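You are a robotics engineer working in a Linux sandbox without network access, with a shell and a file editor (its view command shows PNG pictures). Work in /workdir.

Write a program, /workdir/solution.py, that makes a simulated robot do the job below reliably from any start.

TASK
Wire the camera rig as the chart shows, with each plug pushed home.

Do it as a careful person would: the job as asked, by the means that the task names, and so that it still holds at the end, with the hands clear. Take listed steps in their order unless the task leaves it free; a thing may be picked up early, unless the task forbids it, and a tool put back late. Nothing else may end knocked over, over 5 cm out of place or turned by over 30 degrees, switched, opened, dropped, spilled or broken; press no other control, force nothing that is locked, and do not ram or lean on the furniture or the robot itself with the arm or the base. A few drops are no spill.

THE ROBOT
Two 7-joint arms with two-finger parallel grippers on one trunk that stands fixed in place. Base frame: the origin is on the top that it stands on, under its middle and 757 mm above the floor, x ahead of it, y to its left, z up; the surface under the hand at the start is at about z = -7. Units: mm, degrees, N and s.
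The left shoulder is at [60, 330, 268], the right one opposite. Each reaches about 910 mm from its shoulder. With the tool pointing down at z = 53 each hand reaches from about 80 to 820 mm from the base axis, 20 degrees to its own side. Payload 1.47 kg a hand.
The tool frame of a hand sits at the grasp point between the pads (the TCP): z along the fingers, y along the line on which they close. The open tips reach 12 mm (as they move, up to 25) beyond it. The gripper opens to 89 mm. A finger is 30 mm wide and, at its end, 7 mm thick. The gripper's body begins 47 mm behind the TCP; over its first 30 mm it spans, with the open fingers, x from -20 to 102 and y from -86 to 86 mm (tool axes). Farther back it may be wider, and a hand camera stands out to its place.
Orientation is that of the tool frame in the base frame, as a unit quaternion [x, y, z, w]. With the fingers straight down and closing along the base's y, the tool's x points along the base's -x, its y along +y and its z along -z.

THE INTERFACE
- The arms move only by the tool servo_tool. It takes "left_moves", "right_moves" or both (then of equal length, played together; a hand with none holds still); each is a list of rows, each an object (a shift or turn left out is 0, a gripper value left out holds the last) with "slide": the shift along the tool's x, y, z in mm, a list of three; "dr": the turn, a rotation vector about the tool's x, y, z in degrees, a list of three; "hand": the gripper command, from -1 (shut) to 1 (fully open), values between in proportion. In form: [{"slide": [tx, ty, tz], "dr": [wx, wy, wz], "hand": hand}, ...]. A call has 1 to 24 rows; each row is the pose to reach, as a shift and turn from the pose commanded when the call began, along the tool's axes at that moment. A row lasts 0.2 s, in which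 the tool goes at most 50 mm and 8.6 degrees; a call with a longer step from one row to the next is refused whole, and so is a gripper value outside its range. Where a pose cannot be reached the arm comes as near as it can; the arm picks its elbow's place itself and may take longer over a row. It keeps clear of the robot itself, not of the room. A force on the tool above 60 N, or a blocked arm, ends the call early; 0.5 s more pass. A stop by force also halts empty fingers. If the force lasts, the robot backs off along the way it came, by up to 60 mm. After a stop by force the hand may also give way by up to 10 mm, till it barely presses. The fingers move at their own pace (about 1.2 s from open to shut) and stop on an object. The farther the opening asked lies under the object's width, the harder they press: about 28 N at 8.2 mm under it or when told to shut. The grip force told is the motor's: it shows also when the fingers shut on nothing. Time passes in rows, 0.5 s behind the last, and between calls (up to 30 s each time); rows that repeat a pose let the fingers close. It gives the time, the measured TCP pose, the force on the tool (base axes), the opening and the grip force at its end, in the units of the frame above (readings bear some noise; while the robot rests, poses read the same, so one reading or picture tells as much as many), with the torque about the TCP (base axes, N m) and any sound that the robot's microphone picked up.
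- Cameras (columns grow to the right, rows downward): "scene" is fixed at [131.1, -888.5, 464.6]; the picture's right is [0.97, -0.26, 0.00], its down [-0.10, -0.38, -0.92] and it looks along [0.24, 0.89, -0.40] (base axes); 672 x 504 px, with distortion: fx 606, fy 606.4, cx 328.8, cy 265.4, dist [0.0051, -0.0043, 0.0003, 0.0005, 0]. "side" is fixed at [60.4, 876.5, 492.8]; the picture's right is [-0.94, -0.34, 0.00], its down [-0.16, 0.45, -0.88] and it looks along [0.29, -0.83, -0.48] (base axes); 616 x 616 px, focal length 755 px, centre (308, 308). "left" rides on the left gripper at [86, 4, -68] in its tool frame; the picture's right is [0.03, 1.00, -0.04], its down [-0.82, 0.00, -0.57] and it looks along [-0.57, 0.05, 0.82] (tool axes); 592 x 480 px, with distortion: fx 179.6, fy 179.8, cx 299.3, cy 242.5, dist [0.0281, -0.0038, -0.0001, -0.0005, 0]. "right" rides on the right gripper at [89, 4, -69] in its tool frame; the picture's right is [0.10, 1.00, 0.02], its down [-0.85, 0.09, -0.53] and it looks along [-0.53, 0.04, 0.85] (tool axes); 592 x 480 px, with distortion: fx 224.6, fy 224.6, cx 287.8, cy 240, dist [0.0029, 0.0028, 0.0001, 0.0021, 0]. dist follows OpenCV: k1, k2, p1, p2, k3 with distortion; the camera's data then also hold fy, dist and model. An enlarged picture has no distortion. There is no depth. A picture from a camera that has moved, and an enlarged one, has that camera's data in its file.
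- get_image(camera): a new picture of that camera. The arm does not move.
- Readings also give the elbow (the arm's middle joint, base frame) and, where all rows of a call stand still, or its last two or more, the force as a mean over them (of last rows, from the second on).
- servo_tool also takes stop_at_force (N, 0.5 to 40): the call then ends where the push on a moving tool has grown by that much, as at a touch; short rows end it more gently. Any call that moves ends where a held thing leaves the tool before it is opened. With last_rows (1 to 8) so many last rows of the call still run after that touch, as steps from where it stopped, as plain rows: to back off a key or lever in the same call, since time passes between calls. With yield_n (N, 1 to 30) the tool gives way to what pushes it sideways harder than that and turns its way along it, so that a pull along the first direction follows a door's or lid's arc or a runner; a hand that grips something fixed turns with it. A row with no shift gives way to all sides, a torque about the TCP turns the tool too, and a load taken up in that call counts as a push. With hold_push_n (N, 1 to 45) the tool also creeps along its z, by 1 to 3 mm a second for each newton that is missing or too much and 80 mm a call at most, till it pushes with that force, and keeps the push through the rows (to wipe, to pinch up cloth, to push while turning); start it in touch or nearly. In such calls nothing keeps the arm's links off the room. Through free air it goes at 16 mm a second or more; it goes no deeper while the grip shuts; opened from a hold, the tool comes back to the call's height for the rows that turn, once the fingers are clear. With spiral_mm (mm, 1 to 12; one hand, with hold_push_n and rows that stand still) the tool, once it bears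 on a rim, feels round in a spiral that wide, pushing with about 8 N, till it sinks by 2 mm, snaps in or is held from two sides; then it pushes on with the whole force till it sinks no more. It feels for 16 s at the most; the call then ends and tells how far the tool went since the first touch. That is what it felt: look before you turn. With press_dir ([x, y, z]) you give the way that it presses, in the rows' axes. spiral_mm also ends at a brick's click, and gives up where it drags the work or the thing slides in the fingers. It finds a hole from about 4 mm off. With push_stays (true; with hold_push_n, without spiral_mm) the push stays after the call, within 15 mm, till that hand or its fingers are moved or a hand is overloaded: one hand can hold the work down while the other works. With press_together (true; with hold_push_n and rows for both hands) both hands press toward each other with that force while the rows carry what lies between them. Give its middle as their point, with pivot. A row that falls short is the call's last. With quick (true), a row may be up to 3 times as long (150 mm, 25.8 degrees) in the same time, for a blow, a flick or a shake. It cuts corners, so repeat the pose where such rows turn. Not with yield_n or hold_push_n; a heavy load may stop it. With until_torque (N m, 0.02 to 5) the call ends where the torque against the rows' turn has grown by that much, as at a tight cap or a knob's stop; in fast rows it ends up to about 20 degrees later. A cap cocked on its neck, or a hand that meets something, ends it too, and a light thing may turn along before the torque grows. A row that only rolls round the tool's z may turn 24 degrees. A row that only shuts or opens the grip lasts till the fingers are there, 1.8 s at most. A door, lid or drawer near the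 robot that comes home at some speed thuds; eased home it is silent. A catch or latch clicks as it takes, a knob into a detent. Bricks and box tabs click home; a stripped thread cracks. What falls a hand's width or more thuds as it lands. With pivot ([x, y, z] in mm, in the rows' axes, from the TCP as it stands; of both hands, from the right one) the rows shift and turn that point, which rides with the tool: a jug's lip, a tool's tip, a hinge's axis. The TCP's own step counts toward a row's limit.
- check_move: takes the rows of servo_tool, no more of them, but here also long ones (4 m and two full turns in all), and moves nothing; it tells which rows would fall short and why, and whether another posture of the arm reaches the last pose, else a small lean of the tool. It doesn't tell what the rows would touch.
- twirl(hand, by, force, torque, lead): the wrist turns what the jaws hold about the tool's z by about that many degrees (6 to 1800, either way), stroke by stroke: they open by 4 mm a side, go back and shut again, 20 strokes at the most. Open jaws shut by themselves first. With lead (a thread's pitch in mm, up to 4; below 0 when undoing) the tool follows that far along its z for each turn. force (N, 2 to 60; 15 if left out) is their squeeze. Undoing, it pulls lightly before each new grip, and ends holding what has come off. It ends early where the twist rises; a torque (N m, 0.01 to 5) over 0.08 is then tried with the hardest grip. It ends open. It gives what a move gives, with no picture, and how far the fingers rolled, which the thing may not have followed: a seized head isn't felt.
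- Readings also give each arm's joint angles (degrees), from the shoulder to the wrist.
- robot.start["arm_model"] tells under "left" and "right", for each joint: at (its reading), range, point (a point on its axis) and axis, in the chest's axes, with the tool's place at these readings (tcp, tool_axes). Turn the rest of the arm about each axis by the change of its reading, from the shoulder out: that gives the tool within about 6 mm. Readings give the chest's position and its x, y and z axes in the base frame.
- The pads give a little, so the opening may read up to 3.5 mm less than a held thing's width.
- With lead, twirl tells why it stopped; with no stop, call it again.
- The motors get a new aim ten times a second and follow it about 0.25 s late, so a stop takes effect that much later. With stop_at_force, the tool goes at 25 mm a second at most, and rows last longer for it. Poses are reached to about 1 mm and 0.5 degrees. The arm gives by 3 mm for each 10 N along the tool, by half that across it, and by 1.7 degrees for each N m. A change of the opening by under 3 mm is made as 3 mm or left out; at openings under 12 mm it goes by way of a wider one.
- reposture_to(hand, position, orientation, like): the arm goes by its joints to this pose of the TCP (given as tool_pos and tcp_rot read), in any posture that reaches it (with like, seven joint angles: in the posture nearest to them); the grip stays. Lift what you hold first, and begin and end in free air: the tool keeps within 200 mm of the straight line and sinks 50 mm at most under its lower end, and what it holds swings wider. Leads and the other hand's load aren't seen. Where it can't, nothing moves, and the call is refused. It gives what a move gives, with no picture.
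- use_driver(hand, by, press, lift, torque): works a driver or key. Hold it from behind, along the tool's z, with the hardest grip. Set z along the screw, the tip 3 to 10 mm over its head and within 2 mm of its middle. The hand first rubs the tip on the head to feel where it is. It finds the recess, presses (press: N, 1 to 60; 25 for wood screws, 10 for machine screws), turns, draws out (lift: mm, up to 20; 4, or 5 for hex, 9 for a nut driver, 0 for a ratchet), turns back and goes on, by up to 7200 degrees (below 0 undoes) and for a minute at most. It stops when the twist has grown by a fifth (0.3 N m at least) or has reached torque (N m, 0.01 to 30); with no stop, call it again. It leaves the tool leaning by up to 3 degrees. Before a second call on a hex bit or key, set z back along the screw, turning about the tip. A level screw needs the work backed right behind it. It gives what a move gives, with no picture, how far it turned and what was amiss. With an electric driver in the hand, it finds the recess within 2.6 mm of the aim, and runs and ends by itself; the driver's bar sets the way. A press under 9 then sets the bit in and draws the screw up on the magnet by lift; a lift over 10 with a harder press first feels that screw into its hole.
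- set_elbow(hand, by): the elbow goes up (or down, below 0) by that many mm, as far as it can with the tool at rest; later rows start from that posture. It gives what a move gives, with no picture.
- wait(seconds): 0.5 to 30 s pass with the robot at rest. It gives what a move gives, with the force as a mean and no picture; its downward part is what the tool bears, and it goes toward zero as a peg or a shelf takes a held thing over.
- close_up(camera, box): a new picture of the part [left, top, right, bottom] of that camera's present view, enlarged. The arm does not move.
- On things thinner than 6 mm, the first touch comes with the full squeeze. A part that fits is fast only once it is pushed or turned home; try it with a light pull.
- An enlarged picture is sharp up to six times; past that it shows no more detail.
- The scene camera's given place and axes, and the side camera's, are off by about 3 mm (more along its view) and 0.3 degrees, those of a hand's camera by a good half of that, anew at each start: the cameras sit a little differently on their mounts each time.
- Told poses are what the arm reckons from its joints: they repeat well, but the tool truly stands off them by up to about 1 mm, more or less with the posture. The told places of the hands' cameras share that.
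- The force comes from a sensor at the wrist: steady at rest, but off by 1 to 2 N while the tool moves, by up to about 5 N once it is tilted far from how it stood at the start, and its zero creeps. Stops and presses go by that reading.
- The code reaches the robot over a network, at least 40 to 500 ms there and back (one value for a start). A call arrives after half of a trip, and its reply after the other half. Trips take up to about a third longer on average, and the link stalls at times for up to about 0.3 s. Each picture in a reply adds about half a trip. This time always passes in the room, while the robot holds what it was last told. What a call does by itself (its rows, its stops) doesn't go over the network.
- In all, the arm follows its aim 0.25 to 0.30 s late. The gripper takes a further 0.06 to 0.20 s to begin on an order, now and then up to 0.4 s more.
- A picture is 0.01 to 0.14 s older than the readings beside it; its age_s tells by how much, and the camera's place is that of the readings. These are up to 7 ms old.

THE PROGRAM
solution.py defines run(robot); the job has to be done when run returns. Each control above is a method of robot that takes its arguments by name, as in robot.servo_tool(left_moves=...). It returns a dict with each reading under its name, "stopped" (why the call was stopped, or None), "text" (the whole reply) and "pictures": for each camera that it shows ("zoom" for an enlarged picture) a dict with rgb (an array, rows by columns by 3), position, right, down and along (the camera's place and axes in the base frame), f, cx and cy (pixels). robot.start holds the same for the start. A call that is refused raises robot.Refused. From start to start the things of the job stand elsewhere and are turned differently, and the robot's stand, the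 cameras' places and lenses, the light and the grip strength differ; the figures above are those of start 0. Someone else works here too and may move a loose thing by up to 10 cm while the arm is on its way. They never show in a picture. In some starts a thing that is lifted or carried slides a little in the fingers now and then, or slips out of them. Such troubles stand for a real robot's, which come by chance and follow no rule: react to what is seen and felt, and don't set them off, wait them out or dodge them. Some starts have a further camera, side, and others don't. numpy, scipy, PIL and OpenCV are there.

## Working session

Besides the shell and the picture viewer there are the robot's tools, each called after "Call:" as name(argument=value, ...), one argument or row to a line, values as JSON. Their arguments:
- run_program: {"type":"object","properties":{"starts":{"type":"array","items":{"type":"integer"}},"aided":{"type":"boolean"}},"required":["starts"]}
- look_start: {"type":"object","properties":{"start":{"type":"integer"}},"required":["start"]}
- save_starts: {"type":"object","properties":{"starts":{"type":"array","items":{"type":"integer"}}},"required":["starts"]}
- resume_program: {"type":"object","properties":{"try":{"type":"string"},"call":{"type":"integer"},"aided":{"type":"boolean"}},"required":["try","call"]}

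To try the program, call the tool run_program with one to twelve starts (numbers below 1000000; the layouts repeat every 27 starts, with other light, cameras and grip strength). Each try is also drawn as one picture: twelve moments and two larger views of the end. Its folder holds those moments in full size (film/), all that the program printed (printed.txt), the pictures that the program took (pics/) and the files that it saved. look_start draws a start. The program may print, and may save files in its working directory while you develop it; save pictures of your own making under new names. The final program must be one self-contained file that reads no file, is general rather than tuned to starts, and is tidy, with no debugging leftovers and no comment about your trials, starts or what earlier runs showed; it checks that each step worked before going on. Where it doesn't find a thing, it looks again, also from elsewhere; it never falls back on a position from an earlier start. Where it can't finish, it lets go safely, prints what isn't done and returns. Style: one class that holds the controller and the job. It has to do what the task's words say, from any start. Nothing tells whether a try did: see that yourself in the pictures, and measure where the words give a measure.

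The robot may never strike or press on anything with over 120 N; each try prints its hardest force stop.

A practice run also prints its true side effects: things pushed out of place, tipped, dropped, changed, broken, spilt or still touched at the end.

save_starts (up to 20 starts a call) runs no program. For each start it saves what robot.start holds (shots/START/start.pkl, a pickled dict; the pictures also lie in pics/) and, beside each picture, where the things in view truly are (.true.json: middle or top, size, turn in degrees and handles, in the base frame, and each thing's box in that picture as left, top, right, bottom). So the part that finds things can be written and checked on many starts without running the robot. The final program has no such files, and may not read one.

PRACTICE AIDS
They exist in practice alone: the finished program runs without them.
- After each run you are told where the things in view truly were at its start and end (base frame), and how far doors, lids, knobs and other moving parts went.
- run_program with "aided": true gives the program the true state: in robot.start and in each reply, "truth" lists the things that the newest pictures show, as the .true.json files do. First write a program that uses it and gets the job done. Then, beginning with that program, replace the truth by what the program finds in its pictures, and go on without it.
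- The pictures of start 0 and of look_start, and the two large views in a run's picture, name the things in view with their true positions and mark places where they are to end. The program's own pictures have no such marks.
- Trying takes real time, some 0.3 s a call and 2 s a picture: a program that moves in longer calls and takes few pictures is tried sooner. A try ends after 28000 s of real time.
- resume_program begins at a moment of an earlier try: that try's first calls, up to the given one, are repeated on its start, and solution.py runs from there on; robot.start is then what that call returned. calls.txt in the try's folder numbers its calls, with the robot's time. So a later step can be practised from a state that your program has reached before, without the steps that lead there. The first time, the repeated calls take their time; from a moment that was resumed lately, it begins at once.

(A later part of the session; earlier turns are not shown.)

View /workdir/tmp/a.png

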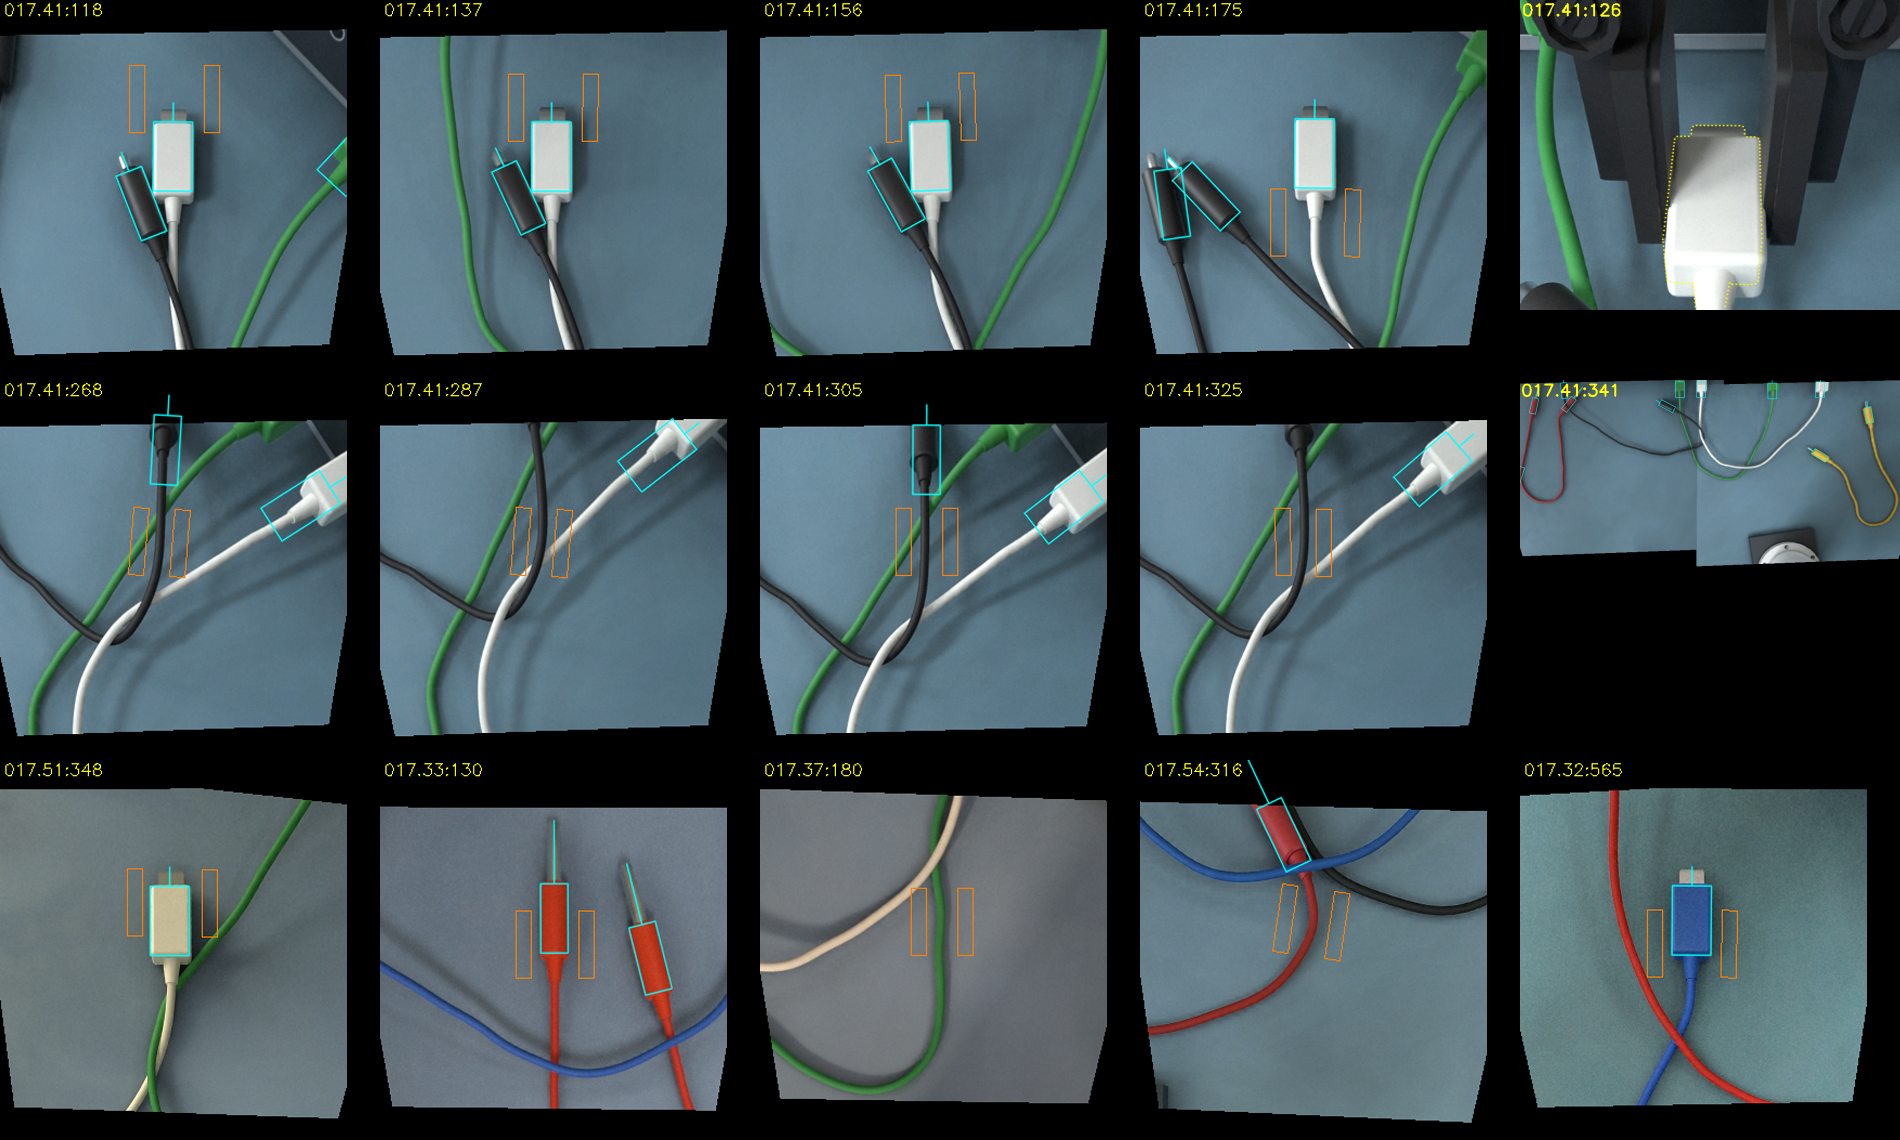

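```bash
cd /workdir && wc -l src/*.py && cat build.sh && cat src/c_job.py | sed -n 1,420p
```

```text
  544 src/a_vision.py
  212 src/b_plan.py
  722 src/c_job.py
   99 src/z_debug.py
 1577 total
#!/bin/sh
cd /workdir
if [ "$1" = final ]; then cat src/a_*.py src/b_*.py src/c_*.py > solution.py; else cat src/a_*.py src/b_*.py src/c_*.py src/z_debug.py > solution.py; fi
python tmp/lint.py solution.py; wc -l solution.py


# ------------------------------------------------------------------------------------ the job

class RigWirer:
    """Drives the robot and does the job."""

    def __init__(self, robot):
        self.robot = robot
        self.reading = robot.start
        self.first_views = {hand: make_view(robot.start["pictures"][hand], *self.tool(hand)) for hand in HANDS}
        self.mounts = {hand: np.zeros(6) for hand in HANDS}
        self.origin, self.yaw, self.scale = np.zeros(3), 0.0, 1.0
        self.colours = ()
        self.sockets = []
        self.phantoms = []
        self.misses = []
        self.goes = 0
        self.snapped = False
        self.pops = 0

    # Readings and motion.

    def tool(self, hand):
        return (np.array(self.reading[f"{hand}_tool_pos"], float),
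                Rotation.from_quat(self.reading[f"{hand}_tcp_rot"]).as_matrix())

    def pose(self, hand):
        tcp, tool = self.tool(hand)
        wrist = heading(tcp[:2] - SHOULDER[hand]) + SIDE[hand] * (self.reading[f"{hand}_joint angles"][6] + 180)
        return wound(make_pose(tcp, *angles(tool @ FINGERS_DOWN)), wrist)

    def force(self, hand):
        """The force on the tool, in the rig's axes."""
        return np.array(self.reading[f"{hand}_ft_force"]) @ turn(self.yaw)

    def opening(self, hand):
        return self.reading[f"{hand}_gripper_width"]

    def is_holding(self, hand):
        return self.opening(hand) > 1.0 and self.reading[f"{hand}_gripper_force"] > 8.0

    def has(self, hand, *widths):
        """Whether the fingers have stopped on something of one of these widths."""
        return any(abs(self.opening(hand) - width * self.scale) < 1.8 for width in widths)

    def ask(self, control, **arguments):
        """Calls one of the robot's controls and listens for plugs that go home or come out."""
        reply = getattr(self.robot, control)(**arguments)
        sounds = " ".join(line for line in reply["text"].splitlines() if line.startswith("heard"))
        self.snapped = sounds.rfind("snap") > sounds.rfind("pop") or self.snapped
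        self.pops += sounds.count("pop")
        return reply

    def servo(self, hand, rows, **options):
        self.reading = self.ask("servo_tool", **{f"{hand}_moves": rows}, **options)

    def rows(self, hand, poses):
        tcp, tool = self.tool(hand)
        return [{"slide": ((pose[:3] - tcp) @ tool).tolist(),
                 "dr": Rotation.from_matrix(tool.T @ turn(*pose[3:]) @ FINGERS_DOWN).as_rotvec(degrees=True).tolist()}
                for pose in poses]

    def move(self, hand, *goals, pace=38.0, **options):
        """Goes through the goals and tells whether the hand got to the last one."""
        path = [self.pose(hand)]
        for goal in goals:
            path += waypoints(hand, path[-1], goal, pace)
        for first in range(1, len(path), 22):
            self.servo(hand, self.rows(hand, path[first:first + 22]), **options)
            off = self.pose(hand) - path[first:first + 22][-1]
            if self.reading["stopped"] or np.linalg.norm(off[:3]) > 4 or np.linalg.norm(off[3:]) > 1.0:
                return not self.reading["stopped"] and np.abs(self.pose(hand) - path[-1]).max() < 3
        return True

    def can_reach(self, hand, *poses):
        return "fall short" not in self.ask("check_move", **{f"{hand}_moves": self.rows(hand, poses)})["text"]

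    def set_fingers(self, hand, opening):
        self.servo(hand, [{"hand": float(np.clip(2 * opening / FULL_OPENING - 1, -1, 1))}])

    def travel(self, hand, goal):
        """Takes an empty hand over everything on the table to a pose."""
        start, high = self.pose(hand), self.origin[2] + HOVER_HEIGHT
        over = [at_height(pose, high) for pose in (start, goal) if pose[2] < high - 5]
        return self.move(hand, *over, goal)

    def park(self, hand):
        aside = make_pose([280, SIDE[hand] * 590, 280], SIDE[hand] * 60)
        if np.linalg.norm(self.pose(hand)[:3] - aside[:3]) > 20:
            self.travel(hand, aside)

    def unwind(self, hand):
        """Gives a raised arm its plain posture again if its upper joints have wound against each other."""
        joints = list(self.reading[f"{hand}_joint angles"])
        if max(abs(joints[0]), abs(joints[2])) > 100:
            with suppress(self.robot.Refused):
                self.reading = self.ask("reposture_to", hand=hand, position=list(self.reading[f"{hand}_tool_pos"]),
                                        orientation=list(self.reading[f"{hand}_tcp_rot"]), like=[0, 0, 0] + joints[3:])

    def bring(self, hand, goal):
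        self.park(OTHER[hand])
        return self.travel(hand, goal)

    # Looking.

    def picture(self, hand, points=None):
        """A view from a hand's camera, enlarged on the points if any are given."""
        tcp, tool = self.tool(hand)
        if points is None:
            picture = self.ask("get_image", camera=hand)["pictures"][hand]
        else:
            first = self.first_views[hand]
            pixels = project(first, first.tcp + (points - tcp) @ tool @ first.tool.T)
            size = np.array(first.rgb.shape[1::-1]) - 1
            low = np.clip(pixels.min(0), 0, size - 30)
            box = np.r_[low, np.clip(pixels.max(0), low + 30, size)].round().astype(int).tolist()
            picture = self.ask("close_up", camera=hand, box=box)["pictures"]["zoom"]
        return remount(make_view(picture, tcp, tool), self.mounts[hand])

    def from_rig(self, points):
        return self.origin + np.asarray(points, float) @ turn(self.yaw).T

    def in_rig(self, points):
        return (points - self.origin) @ turn(self.yaw)

    def rig_pose(self, depth, across, height, pitch=0.0):
        return make_pose(self.from_rig([depth, across, height]), self.yaw, pitch)

    def is_mat(self, points):
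        """Which points lie on the free mat between the rig and the robot's feet."""
        x, beside_foot = points[..., 0], np.abs(np.abs(points[..., 1]) - SHOULDER["left"][1]) > 90
        return (self.in_rig(points)[..., 0] < -4) & ((x > 150) | beside_foot & (x > 40))

    def find_rig(self):
        """Finds the rig roughly, from high above."""
        for ahead, aside, height in ((440, 180, 350), (390, 150, 400), (480, 230, 380)):
            for hand in sorted(HANDS, key=lambda hand: SIDE[hand] * self.pose(hand)[1]):
                self.move(hand, make_pose([ahead, SIDE[hand] * aside, height], 0, 10))
            score, origin, yaw = rough_rig([self.picture(hand) for hand in HANDS])
            if score > 0.7:
                self.origin, self.yaw = origin, yaw
                return True
        return False

    def calibrate(self, hand):
        """Finds how the hand's camera sits, from its open fingers against the mat."""
        for depth, across in ((-160, 240), (-130, 330), (-200, 170)):
            self.move(hand, self.rig_pose(depth, SIDE[hand] * across, 200, -20))
            tcp, tool = self.tool(hand)
            view = self.picture(hand, tcp + lattice([-17, 17], [-56, 56], [-20, 16]) @ tool.T)
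            error = mount_error(view, self.opening(hand))
            if error is not None:
                self.mounts[hand] = error
                return

    def read_chart(self):
        """Reads which lead goes in which row, through the open fingers."""
        strip = np.array([[[80 + 0.35 * z, y, z] for y in span(16, 2)] for z in np.arange(380, 125, -1.5)])
        for depth, height in ((-90, 290), (-140, 250)):
            for hand in HANDS:
                self.bring(hand, self.rig_pose(depth, 0, height, 25))
                points = self.from_rig(strip)
                self.colours = chart_colours(self.picture(hand, points.reshape(-1, 3)), points)
                if self.colours:
                    return True
        return False

    def face_views(self, hand, stands, across, back):
        """Views of a stretch of the rig's face from two places in front of it."""
        views = []
        for stand in stands:
            self.move(hand, self.rig_pose(-70 - back, SIDE[hand] * stand, 95 + back, 20))
            views.append(self.picture(hand, self.from_rig(lattice([0], SIDE[hand] * np.array(across), [5, 60]))))
        return views

    def measure_side(self, hand):
        """Measures the controller's sockets and those of the devices on this hand's side."""
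        self.park(OTHER[hand])
        for back in (0, 15, 30):
            ports = fit_ports(self.face_views(hand, (-45, 65), (-130, 130), back), self.origin, self.yaw)
            if ports:
                break
        else:
            return
        self.origin, self.yaw, self.scale = ports.places.mean(0) - SOCKET_HEIGHT * UP, ports.yaw, ports.scale
        devices = {row: None for row, place in enumerate(DEVICE_PLACES) if SIDE[hand] * place > 0}
        for back in (0, 15, 30):
            missing = [row for row, place in devices.items() if place is None]
            views = self.face_views(hand, (240 - back, 350), (170, 420), back) if missing else []
            for row in missing:
                guess = self.from_rig([0, DEVICE_PLACES[row], SOCKET_HEIGHT])
                devices[row] = fit_device_socket(views, guess, turn(self.yaw) * self.scale, SOCKET_KINDS[row])
        for row, place in devices.items():
            if place is not None:
                self.sockets += [Record(name=names[row], colour=self.colours[row], place=where, filled=False)
                                 for names, where in ((DEVICE_NAMES, place), (PORT_NAMES, ports.places[row]))]

    def overview(self, hand, aside=150.0, depth=-120.0):
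        """A plan of the mat on this hand's side, without the plugs that are home."""
        middle = self.in_rig(np.array([self.from_rig([depth, 0, 0])[0], 0, 0]))[1]
        self.bring(hand, self.rig_pose(depth, middle + SIDE[hand] * aside, 380, -9))
        self.unwind(hand)
        edges = middle + SIDE[hand] * np.array([[-170, 230], [190, 600]])
        views = [self.picture(hand, self.from_rig(lattice([depth - 220, depth + 110], across, [0])))
                 for across in edges]
        plan = make_plan(views, self.origin + BODY_HEIGHT / 2 * UP, self.yaw, (depth - 280, 0),
                         (edges.min(), edges.max()), 0.8, self.is_mat)
        for socket in self.sockets:
            if socket.filled:
                erase(plan.shares[socket.colour], plan, flat(on_plan(plan, self.home_pose(socket))), -30, 20, 14)
        return plan

    def loose_plugs(self, plan, colour):
        """What looks like a lead's loose plugs in a plan, each with the run of its cord."""
        shunned = [plug.pose for plug in self.phantoms if plug.colour == colour]
        plugs = [plug for plug in find_plugs(plan, colour, self.scale)
                 if plug.score > 1.2 or all(distance(plug.pose, pose) > 12 for pose in shunned)]
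        for plug in plugs:
            plug.cord = trace_cord(plug)
            plug.score -= 0.2 * ramp(len(plug.cord), 12, 4)
        return sorted(plugs, key=lambda plug: -plug.score)[:len(self.open_sockets(colour))]

    def hidden_plugs(self, plan, colour):
        """Stand-ins for a lead's loose plugs, at those ends of its cord that lead to no filled socket."""
        seated = [on_plan(plan, self.home_pose(socket)) for socket in self.filled_sockets(colour)]
        ends = sorted(cord_ends(plan, colour), key=lambda end: -sum(distance(end.pose, pose) for pose in seated))
        return ends[:2 - len(seated)]

    def search(self, colour):
        """Looks from one place after another till a lead's loose plugs are found, or else an end of its cord."""
        sockets, plugs, plans = self.open_sockets(colour), [], []
        near = "left" if self.in_rig(sockets[0].place)[1] > 0 else "right"
        for aside, depth in ((150, -120), (40, -220), (380, -100)):
            for hand in (near, OTHER[near]):
                plans.append(self.overview(hand, aside, depth))
                for plug in self.loose_plugs(plans[-1], colour):
                    if all(distance(old.pose, plug.pose) > 11 or old.score < plug.score for old in plugs):
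                        plugs = [old for old in plugs if distance(old.pose, plug.pose) > 11] + [plug]
                plugs = sorted(plugs, key=lambda plug: -plug.score)[:len(sockets)]
                if len(plugs) == len(sockets) and plugs[-1].score > 0.95:
                    return plugs
            if len(plugs) == len(sockets) and plugs[-1].score > 0.8:
                return plugs
        ends = [end for plan in plans if not plugs for end in self.hidden_plugs(plan, colour)]
        return plugs or sorted(ends, key=lambda end: -self.in_rig(end.pose[:3])[0] - CORD_STEP * len(end.cord))[:1]

    def view_of(self, hand, pose):
        return self.picture(hand, pose[:3] + lattice([-85, 60], [-50, 50], [0]) @ turn(pose[3]).T)

    def close_plan(self, view, pose):
        level = at_height(pose, self.origin[2] + BODY_HEIGHT / 2)
        return make_plan([view], level[:3], pose[3], (-100, 75), (-80, 80), 0.5, self.is_mat)

    def close_look(self, hand, plug):
        """The plug under the hand as it lies now, exactly and with what is round it; None if it isn't there."""
        views = [self.view_of(hand, plug.pose)]
        self.move(hand, min((shifted(self.pose(hand), left=side) for side in (-80, 80)),
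                            key=lambda pose: strain(hand, pose) + self.in_rig(pose[:3])[0] / 200))
        views.append(self.view_of(hand, plug.pose))
        plan = self.close_plan(views[0], plug.pose)
        near = [other for other in find_plugs(plan, plug.colour, self.scale) if distance(other.pose, plug.pose) < 25]
        for guess in sorted(near, key=lambda other: distance(other.pose, plug.pose))[:1] + [plug]:
            fit = fit_loose_plug(views, PLUGS[plug.colour], self.scale, guess.pose)
            if fit.seen > 0.3:
                if abs(fit.pose[4]) < 4 and fit.pose[2] < plan.corner[2] + 2.5:
                    fit.pose[:5] = on_plan(plan, fit.pose)[:5]
                exact = Record(colour=plug.colour, pose=fit.pose, plan=plan)
                exact.cord = trace_cord(exact)
                return exact
        return None

    def look_in_hand(self, way, kind):
        """The held plug's tip in the hand's axes, and its pitch; None if it doesn't sit well."""
        pose = self.pose(way.hand)
        axes = turn(*pose[3:])
        guess = make_pose(pose[:3] + axes @ way.middle, *pose[3:])
        view = self.picture(way.hand, guess[:3] + lattice([-40, 60], [-15, 15], [0]) @ axes.T)
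        trials = lattice(span(14, 1), [0], span(4, 2), [0], span(33, 3), [0])
        trials[:, 2] += GRIP_BACK * np.sin(np.radians(trials[:, 4]))
        fit = fit_plug([view], kind, self.scale, guess, trials, np.array([4, 0.5, 1.6, 1, 8, 2]), held=True)
        middle, pitch = (fit.pose[:3] - pose[:3]) @ axes, fit.change[4]
        tip = middle + turn(*fit.change[3:])[:, 0] * (BODY_LENGTH / 2 + kind.pin) * self.scale
        well = fit.seen > 0.35 and -20 < pitch < 10 and 3 < middle[0] < 20 and self.has(way.hand, kind.width)
        return Record(tip=tip, pitch=pitch) if well else None

    def gap(self, socket):
        """How far a plug stands out of its socket, as seen from above; None if it doesn't show."""
        home, kind = self.home_pose(socket), PLUGS[socket.colour]
        hand, seat = self.hand_for(socket)
        self.bring(hand, at_height(seat, self.origin[2] + HOVER_HEIGHT))
        view = self.picture(hand, home[:3] + lattice([-60, 20], [-30, 30], [0]) @ turn(self.yaw).T)
        fit = fit_plug([view], kind, self.scale, home, lattice(np.arange(-kind.pin, 4), span(2, 1), *[[0]] * 4),
                       np.array([10, 2, 0.3, 2, 1, 2]))
        return -fit.change[0] if fit.seen > 0.2 else None

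    # Choosing how to take a plug.

    def open_sockets(self, colour):
        """A lead's sockets that have no plug yet, from right to left."""
        return sorted((socket for socket in self.sockets if socket.colour == colour and not socket.filled),
                      key=lambda socket: self.in_rig(socket.place)[1])

    def filled_sockets(self, colour):
        return [socket for socket in self.sockets if socket.colour == colour and socket.filled]

    def missed(self, colour, place, by_cord=False):
        """How often a lead's plug, or its cord, could not be taken near a place."""
        return sum(miss.colour == colour and (miss.part == "cord") == by_cord
                   and distance(miss.place, place) < (15 if by_cord else 45) for miss in self.misses)

    def note_miss(self, plug, part, place):
        self.misses.append(Record(colour=plug.colour, part=part, place=place))

    def slack(self, colour, place, behind):
        """The length that a lead has to spare with a point that far behind its loose plug at the place."""
        return CORD_LENGTH - behind - sum(distance(place, socket.place) for socket in self.filled_sockets(colour))

    def home_pose(self, socket):
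        return shifted(make_pose(socket.place, self.yaw), -BODY_LENGTH / 2 * self.scale)

    def seat_pose(self, socket, like):
        """The hand's pose with a well held plug home in the socket, wound like the given pose."""
        return wound(shifted(self.home_pose(socket), -GRIP_BACK, up=GRIP_HEIGHT - BODY_HEIGHT / 2), like[3])

    def hand_for(self, socket):
        """The hand on a socket's side of the rig, and its pose for the plug in that socket."""
        return "left" if socket.place[1] > 0 else "right", self.seat_pose(socket, self.home_pose(socket))

    def on_mat(self, pose, opening):
        """The pose at the height at which the hand all but touches the mat."""
        return shifted(pose, up=self.origin[2] + GRIP_HEIGHT - TIP_REACH - hand_outline(pose, opening)[:, 2].min())

    def body_grip(self, lying):
        """The hand's pose for the body of a plug, tilted as that is."""
        pitch = np.clip(lying[4], -25, 15)
        pose = make_pose(lying[:3] + turn(lying[3], pitch) @ [-GRIP_BACK, 0, GRIP_HEIGHT - BODY_HEIGHT / 2 - 2],
                         lying[3], pitch)
        return at_height(pose, max(pose[2], self.on_mat(pose, 0)[2]))

    def corner_grip(self, lying):
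        """The pose of a hand that leans ahead, to get at a plug near the robot with its fingers' corners."""
        return self.on_mat(make_pose(lying[:3], lying[3], LEAN), 0)

    def cord_grip(self, cord):
        return make_pose([*cord[:2], self.origin[2] + TIP_REACH], cord[2])

    def clears_rig(self, pose, opening):
        """Whether the hand can come straight down to a pose, past the rig and the seated plugs."""
        depth, across, height = self.in_rig(hand_outline(pose, opening)).T
        hit = (depth > -5) & (height < 88) | (depth > 15) & (np.abs(across) > 250) & (height < 118)
        for socket in self.sockets:
            if socket.filled:
                reach = np.where(depth > -BODY_LENGTH - 4, PLUGS[socket.colour].width / 2 + 2, 5)
                hit |= (depth > -45) & (np.abs(across - self.in_rig(socket.place)[1]) < reach) & (height < 42)
        return not hit.any()

    def ways_to_take(self, plug, socket):
        """Ways to take a plug, best first: by its body, by a corner, or by its cord to get it into the clear."""
        strangers, under = clutter(plug.plan, plug, plug.cord), buried(plug)
        hemmed_in = len(under) or covered(strangers, plug.plan, flat(plug.pose), -30, 20, (-20, 20)) > 30
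        misses = self.missed(plug.colour, plug.pose)
        trouble = 13 * is_overlaid(plug) + misses * (12 if hemmed_in else 6)
        grips = [(trouble, self.body_grip(plug.pose), "body", 0),
                 (trouble + 4, self.corner_grip(plug.pose), "corner", 0)]
        for k in range(4, min(len(plug.cord), 36), 2):
            point, behind = plug.cord[k], BODY_LENGTH / 2 + BOOT_LENGTH + k * CORD_STEP
            cost = 4.5 + 0.8 * self.goes + behind / 60 + covered(strangers, plug.plan, point, -18, 18, (-17, 17)) / 40
            cost += 5 * ramp(self.slack(plug.colour, point, behind), 70, 10)
            cost += 4 * self.missed(plug.colour, point, by_cord=True)
            cost += (2.0 if behind < max(under) + 20 else -2.5 * (misses > 0)) if len(under) else 0
            grips.append((cost, self.cord_grip(point), "cord", behind))
        ways = []
        for cost, grip, part, behind in grips if plug.score else grips[2:]:
            passed = under[under < behind]
            back_out = passed.max() + BODY_LENGTH + PLUGS[plug.colour].pin if len(passed) else 0
            for hand, pose in holds(grip) if self.clears_rig(grip, PLUGS[plug.colour].width + 4) else []:
                onward = strain(hand, self.seat_pose(socket, pose))
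                direct = part == "body" and onward <= 1
                effort = strain(hand, pose) + abs(pose[3]) / 900 + stretch(hand, pose) / 1000
                ways.append(Record(hand=hand, grip=pose, part=part, direct=direct, roll=0.0, back_out=back_out,
                                   behind=behind, drag=behind > 70 or not plug.score,
                                   cost=cost + effort + (onward if direct else 2.5)))
        enough = min((way.cost for way in ways if not way.drag), default=np.inf)
        for way in (way for way in ways if way.drag):
            way.cost += max(0, self.free_place(way, plug, socket).cost - 80) / 100 if way.cost < enough else 3
        return sorted(ways, key=lambda way: way.cost)

    def places_for(self, way, plug, socket):
        """Places (x, y, heading) to which a plug might be carried or dragged, and what each one costs."""
        leads = clutter(plug.plan, plug, plug.cord)
        if way.drag:
            lengths, bends = lattice(np.arange(30, 220, 15), span(60, 10)).T
            bearings = np.radians(heading(way.grip - plug.pose) + bends)
            along = np.c_[np.cos(bearings), np.sin(bearings)]
            places = flat(plug.pose) + np.c_[along * lengths[:, None], bends]
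            paths = np.linspace(way.grip[:2], places[:, :2] + along * distance(way.grip, plug.pose), 120)
            crossed = read(leads, cells(plug.plan, paths)).sum(0) * np.linalg.norm(paths[1] - paths[0], axis=1)
            extra = lengths - max(way.back_out, 60 if plug.score else 130)
            costs = np.maximum(-3 * extra, 0.4 * extra) + 1.5 * np.abs(bends) + 8 * crossed
            costs += 500 * ~self.is_mat(np.c_[paths[-1], 0 * bends])
        else:
            spots = self.from_rig(lattice(np.arange(-255, -70, 20), np.arange(-460, 461, 20), [0]))
            places = np.concatenate([np.c_[spots[:, :2], np.full(len(spots), self.yaw + off)] for off in (0, -30, 30)])
            costs = 0.4 * np.abs(np.linalg.norm(places[:, :2] - plug.pose[:2], axis=1) - 80)
            costs += np.abs(places[:, 2] - self.yaw) + 0.5 * np.linalg.norm(places[:, :2] - socket.place[:2], axis=1)
        costs += covered(leads, plug.plan, places, -40, 30, (-30, 30), 2.0)
        return places, costs + 3 * np.maximum(0, self.in_rig(places)[:, 0] + 75) + 500 * ~self.is_mat(places)

    def free_place(self, way, plug, socket):
        """A pose in which the hand leaves the plug in the clear, for a grip that reaches the socket, and its cost."""
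        places, costs = self.places_for(way, plug, socket)
        offset = (way.grip - plug.pose)[:3] @ turn(plug.pose[3])
        pitches = (0, LEAN) if way.drag else (LEAN if way.part == "corner" else 0,)
        best = Record(cost=NO_PLACE, pose=way.grip)
        for k, pitch in product(np.argsort(costs)[:600], pitches):
            if costs[k] >= best.cost:
                break
            lying = make_pose([*places[k, :2], plug.pose[2]], places[k, 2])
            pose = make_pose(shifted(lying, *offset)[:3], way.grip[3] + wrap(lying[3] - plug.pose[3]), pitch, way.roll)
```

```bash
cd /workdir && sed -n 420,722p src/c_job.py
```

```text
            pose = make_pose(shifted(lying, *offset)[:3], way.grip[3] + wrap(lying[3] - plug.pose[3]), pitch, way.roll)
            if self.slack(plug.colour, pose, way.behind) < 0 or strain(way.hand, pose) > 0.8:
                continue
            onward = any(strain(hand, grip) < 0.5 and strain(hand, self.seat_pose(socket, grip)) <= 1
                         for hand, grip in holds(self.body_grip(lying)))
            cost = costs[k] + abs(pitch) + (0 if onward else 150 if way.drag else 600)
            if cost < best.cost and self.clears_rig(self.on_mat(pose, WIDE_OPENING), WIDE_OPENING):
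                best = Record(cost=cost, pose=self.on_mat(pose, WIDE_OPENING))
        return best

    # Handling a plug.

    def fetch(self, plug, socket):
        """Grips a plug or its cord in the best way that works, and gives that way; None if it missed."""
        kind, misses = PLUGS[plug.colour], self.missed(plug.colour, plug.pose)
        for way in self.ways_to_take(plug, socket)[:8]:
            if not self.bring(way.hand, at_height(way.grip, self.origin[2] + HOVER_HEIGHT)):
                continue
            if way.part == "cord":
                plan = self.close_plan(self.view_of(way.hand, shifted(way.grip, up=-TIP_REACH)), way.grip)
                found = find_cord(plan, plug.colour, flat(way.grip))
                if found is None:
                    continue
                exact, grip, width, wary = plug, self.cord_grip(found), CORD + 4, True
                cord = [flat(shifted(grip, ahead)) for ahead in span(20, 5)]
            else:
                exact = self.close_look(way.hand, plug)
                if exact is None:
                    break
                plan, cord, wary = exact.plan, exact.cord, is_overlaid(exact)
                if wary and not self.goes:
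                    self.note_miss(plug, way.part, exact.pose)
                    return None
                grip = self.body_grip(exact.pose) if way.part == "body" else self.corner_grip(exact.pose)
                roll = np.radians(exact.pose[5]) * (not kind.round)
                width = (kind.width * abs(np.cos(roll)) + BODY_HEIGHT * abs(np.sin(roll))) * self.scale
            way.grip = wound(grip, way.grip[3])
            options = [option for option in landings(plan, exact, cord, way.grip, width, wary or misses % 2)
                       if self.clears_rig(*option)]
            options = options[misses // 2:] or options
            if not options or not self.can_reach(way.hand, shifted(options[0][0], up=60), options[0][0], way.grip):
                continue
            if not self.grip(way, options, kind):
                self.note_miss(plug, way.part, way.grip)
                return None
            if way.part != "cord":
                tcp, tool = self.tool(way.hand)
                way.middle = (exact.pose[:3] - tcp) @ tool @ FINGERS_DOWN * [1, 0, 1]
                start = FINGER_WIDTH / 2 - way.slide
                end = max(GRIP_BACK + BODY_LENGTH / 2 + kind.pin, start)
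                crossed = covered(clutter(plan, exact, cord), plan, flat(way.grip), start, end, (-16, 16)) > 40
                way.back_out = kind.pin + 18 if crossed and way.part == "body" else 0
                if not self.has(way.hand, kind.width):
                    way.direct, way.roll = False, -50 * np.sign(exact.pose[5])
            return way
        self.phantoms.append(plug)
        self.note_miss(plug, "body", plug.pose)
        return None

    def land(self, hand, landing, opening):
        """Lowers the open fingers to a pose or till they touch something, and tells how much higher they stay."""
        self.set_fingers(hand, opening)
        high = self.pose(hand)[2] - landing[2]
        self.move(hand, *(shifted(landing, up=up) for up in (high, min(high, 60), 22)))
        self.move(hand, landing, pace=2.5, stop_at_force=TOUCH_FORCE)
        return max(0.0, self.pose(hand)[2] - landing[2])

    def grip(self, way, options, kind):
        """Puts the open fingers down where they can, slides them along the lead to the grip and shuts them."""
        hand = way.hand
        second = [option for option in options if distance(option[0], options[0][0]) > 18]
        for landing, opening in options[:1] + second[:1]:
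            raised = self.land(hand, landing, opening)
            if raised > (3.0 if way.part == "cord" else 5.0):
                self.move(hand, shifted(landing, up=45))
                continue
            way.slide = (way.grip - landing)[:3] @ turn(landing[3])[:, 0]
            if abs(way.slide) > 1:
                self.move(hand, shifted(landing, way.slide, up=raised), pace=5.0, stop_at_force=SNAG_FORCE)
            self.set_fingers(hand, 0)
            if self.has(hand, CORD) if way.part == "cord" else self.has(hand, kind.width, BODY_HEIGHT):
                return True
            break
        self.let_go(hand, max(opening, self.opening(hand) + 6))
        return False

    def let_go(self, hand, opening):
        """Opens the fingers and lifts them out of the leads, giving slack to a loop that is taut round them."""
        self.set_fingers(hand, opening)
        for limit in DRAG_FORCE * np.array([1, 1, 2, 3, 5]):
            out = self.pose(hand) - np.r_[20 * self.tool(hand)[1][:, 2], 0, 0, 0]
            self.move(hand, out, at_height(out, max(out[2], self.origin[2] + HOVER_HEIGHT)), pace=10.0,
                      stop_at_force=limit)
            if not self.reading["stopped"]:
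                return
            room = np.clip(-self.in_rig(self.pose(hand)[:3])[0] - 60, 0, 30)
            self.move(hand, self.toward_rig(self.pose(hand), room), pace=10.0, stop_at_force=SNAG_FORCE)

    def toward_rig(self, pose, way):
        return pose + np.r_[way * turn(self.yaw)[:, 0], 0, 0, 0]

    def off_rig(self, pose, room):
        """The pose drawn back from the rig so far that there is that much room ahead of it."""
        return self.toward_rig(pose, min(0, -self.in_rig(pose[:3])[0] - room))

    def draw_out(self, way, plug):
        """Slides a plug that was just gripped out from under cords and away from the rig."""
        start = self.pose(way.hand)
        lying = shifted(plug.pose, -way.back_out)
        goal = shifted(start + self.off_rig(lying, 70) - plug.pose, up=4)
        while strain(way.hand, goal) > 1 and distance(start, goal) > 2:
            goal = start + 0.7 * (goal - start)
        if distance(start, goal) > 2:
            self.move(way.hand, goal, pace=10.0, stop_at_force=DRAG_FORCE)

    def carry(self, hand, goal):
        """Takes what the hand holds over the other leads to a pose; gives up if the lead is caught."""
        high, rest = max(self.origin[2] + CARRY_HEIGHT, goal[2]), self.force(hand)
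        for _ in range(3):
            if self.move(hand, at_height(self.pose(hand), high), at_height(goal, high), goal, pace=20.0,
                         stop_at_force=SNAG_FORCE):
                return self.is_holding(hand)
            if not self.is_holding(hand) or np.linalg.norm(self.force(hand) - rest) > SNAG_FORCE:
                break
        return False

    def lay_down(self, hand, *places):
        """Puts what the hand holds on the mat, at the first of the places that the lead reaches, and lets go."""
        if self.is_holding(hand):
            any(self.carry(hand, shifted(place, up=12)) or not self.is_holding(hand) for place in places)
        if self.is_holding(hand):
            pose = self.off_rig(self.pose(hand), 75)
            self.move(hand, pose, shifted(self.on_mat(pose, WIDE_OPENING), up=1.5), pace=4.0, stop_at_force=SNAG_FORCE)
        self.let_go(hand, WIDE_OPENING)

    def push(self, hand, socket, line):
        """Pushes along a pose's line step by step, giving way to side forces, till the plug snaps home."""
        rest, axes = self.force(hand), turn(self.yaw)
        for _ in range(30):
            force, pose = self.force(hand) - rest, self.pose(hand)
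            room = ((socket.place - hand_outline(pose, 0)[:35]) @ axes)[:, 0].min()
            astray = np.linalg.norm(((pose - line)[:3] @ axes)[1:]) > 7
            if self.snapped or -force[0] > PUSH_FORCE or room < 2.5 or astray or not self.is_holding(hand):
                break
            step = np.clip(force * [0, 0.12, 0.3], -2, 2) + [3.0 if -force[0] < 30 else 2.0, 0, 0]
            self.servo(hand, self.rows(hand, [make_pose(pose[:3] + axes @ step, *line[3:])]))
        for _ in range(3):
            force = self.force(hand) - rest
            if np.linalg.norm(force) > 6:
                step = force * [0.22, 0.12, 0.25] + [0, 0, 0.08 * force[0]]
                self.servo(hand, self.rows(hand, [make_pose(self.pose(hand)[:3] + axes @ step, *line[3:])]))
        return self.snapped

    def insert(self, way, socket):
        """Brings the held plug to the socket, feels it in and pushes till it snaps."""
        hand, kind, seat = way.hand, PLUGS[socket.colour], self.seat_pose(socket, way.grip)
        stages = [shifted(seat, -kind.pin - back) for back in (55, 45, 35, 25, 15)]
        stage = next((pose for pose in stages if stretch(hand, pose) > REACH[0]), stages[-1])
        if not self.carry(hand, stage):
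            return False
        for _ in range(3):
            held = self.look_in_hand(way, kind)
            if held is None:
                return False
            pitch = max(-held.pitch, -6) if not -7 < held.pitch < 3 else 0.0
            mouth = make_pose(socket.place + SAG * UP - turn(seat[3], pitch) @ held.tip, seat[3], pitch)
            self.move(hand, shifted(mouth, -6), pace=10.0, stop_at_force=SNAG_FORCE)
            if not self.move(hand, shifted(mouth, -4), shifted(mouth, 5), pace=1.0, stop_at_force=TOUCH_FORCE):
                inward = turn(self.yaw)[:, 0] @ self.tool(hand)[1]
                self.servo(hand, [{}] * 3, hold_push_n=DRAG_FORCE, spiral_mm=4, press_dir=inward.tolist())
            if self.push(hand, socket, mouth):
                return True
            self.move(hand, shifted(self.pose(hand), -kind.pin - 5), stage, pace=5.0)
        return False

    def plug_in(self, plug, socket):
        """One go at bringing a loose plug home, or else to a place from which that can be done."""
        self.snapped = False
        way = self.fetch(plug, socket)
        if way is None:
            return
        if way.drag:
            self.move(way.hand, shifted(self.free_place(way, plug, socket).pose, up=9), pace=10.0,
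                      stop_at_force=DRAG_FORCE)
            self.let_go(way.hand, 20)
            return
        self.draw_out(way, plug)
        start = self.pose(way.hand)
        if way.direct and self.insert(way, socket):
            socket.filled = True
            self.misses = [miss for miss in self.misses if miss.colour != plug.colour]
            self.let_go(way.hand, PLUGS[plug.colour].width + 10)
            return
        self.lay_down(way.hand, self.free_place(way, plug, socket).pose, start)
        if way.direct:
            self.note_miss(plug, way.part, self.pose(way.hand))

    def press_home(self, socket, gap):
        """Feels whether a plug is still in its socket and pushes it; True if it was found loose or gone."""
        (hand, seat), width = self.hand_for(socket), PLUGS[socket.colour].width
        grip, self.snapped = shifted(seat, -max(gap, 0)), False
        self.bring(hand, at_height(grip, self.origin[2] + HOVER_HEIGHT))
        self.set_fingers(hand, width + 10)
        self.move(hand, shifted(grip, up=30))
        self.move(hand, grip, pace=3.0, stop_at_force=DRAG_FORCE)
        if self.pose(hand)[2] < grip[2] + 4:
            self.set_fingers(hand, 0)
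            socket.filled = self.opening(hand) > width - 4
            if self.has(hand, width):
                self.push(hand, socket, grip)
        self.let_go(hand, width + 10)
        return self.snapped or not socket.filled

    def check_plugs(self):
        """Looks at each plug that went home, and feels for those that may have come loose."""
        gaps = [(self.gap(socket), socket) for socket in sorted(self.sockets, key=lambda socket: socket.place[1])
                if socket.filled]
        for gap, socket in sorted(gaps, key=lambda pair: -np.inf if pair[0] is None else -pair[0]):
            if gap is None or gap > 4 or self.pops > 0:
                self.pops -= self.press_home(socket, gap or 0.0)
        self.pops = 0

    # The job.

    def next_move(self, plugs, sockets):
        """The plug to take next and its socket, so that the lead is spread out and not crossed."""
        if len(plugs) < 2:
            return plugs[0], min(sockets, key=lambda socket: distance(socket.place, plugs[0].pose))
        right, left = plugs[::-1] if is_left_end(*plugs) else plugs

        def cost(plug, socket, other, side):
            apart = side * (self.in_rig(socket.place) - self.in_rig(other.pose[:3]))[1]
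            effort = min((way.cost for way in self.ways_to_take(plug, socket)), default=30)
            doubt = (50 if is_overlaid(plug) else 150) * ramp(plug.score, 1.05, 0.8)
            drag = 0.2 * max(0, distance(socket.place, other.pose) - 250)
            return 12 * effort + doubt + drag - min(apart, 2 * apart, 130)

        moves = sorted([(right, sockets[0], left, -1), (left, sockets[1], right, 1)], key=lambda move: cost(*move))
        return moves[self.goes in (3, 4)][:2]

    def wire(self, colour):
        """Brings both plugs of a lead home, in a few goes each."""
        self.phantoms, self.goes = [], 0
        while self.goes < 7 and self.open_sockets(colour):
            plugs = self.search(colour)
            if not plugs:
                return
            plug, socket = self.next_move(plugs, self.open_sockets(colour))
            self.plug_in(plug, socket)
            self.goes = 0 if socket.filled and not self.pops else self.goes + 1
            if self.pops:
                self.check_plugs()

    def choose_order(self):
        plans = [self.overview(hand) for hand in HANDS[::-1]]
        loops, plugs = {}, {}
        for device, port in zip(self.sockets[::2], self.sockets[1::2]):
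            loops[device.colour] = hanging_loop((device.place, port.place), turn(self.yaw)[:, 0])
            plugs[device.colour] = max((self.loose_plugs(plan, device.colour) for plan in plans), key=len)
        return lead_order(loops, plugs)

    def survey(self):
        """Finds the rig, reads the chart and measures the sockets."""
        if self.find_rig():
            for hand in HANDS:
                self.calibrate(hand)
            for hand in HANDS if self.read_chart() else ():
                self.measure_side(hand)

    def clear_hands(self):
        """Puts down whatever the hands hold and takes them aside."""
        for hand in HANDS:
            if self.is_holding(hand) and not self.snapped:
                self.lay_down(hand)
            elif self.pose(hand)[2] < self.origin[2] + CARRY_HEIGHT:
                self.let_go(hand, self.opening(hand) + 10)
            self.park(hand)

    def guarded(self, step, *arguments):
        """Does a step of the job; if the robot refuses it or a picture makes no sense, it clears the hands."""
        try:
            return step(*arguments)
        except (self.robot.Refused, ArithmeticError, LookupError, ValueError, cv2.error) as error:
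            print(f"A step was broken off: {error}")
            return None if step == self.clear_hands else self.guarded(self.clear_hands)

    def run(self):
        self.guarded(self.survey)
        order = (self.guarded(self.choose_order) or self.colours) if self.sockets else ()
        for _ in range(4):
            for colour in order:
                self.guarded(self.wire, colour)
            self.guarded(self.check_plugs)
            if all(socket.filled for socket in self.sockets):
                break
        self.guarded(self.clear_hands)
        done = [socket.name for socket in self.sockets if socket.filled]
        missing = [name for name in DEVICE_NAMES + PORT_NAMES if name not in done]
        print(f"Not done: no plug is home in {', '.join(missing)}." if missing else "All twelve plugs are home.")


def run(robot):
    RigWirer(robot).run()
```

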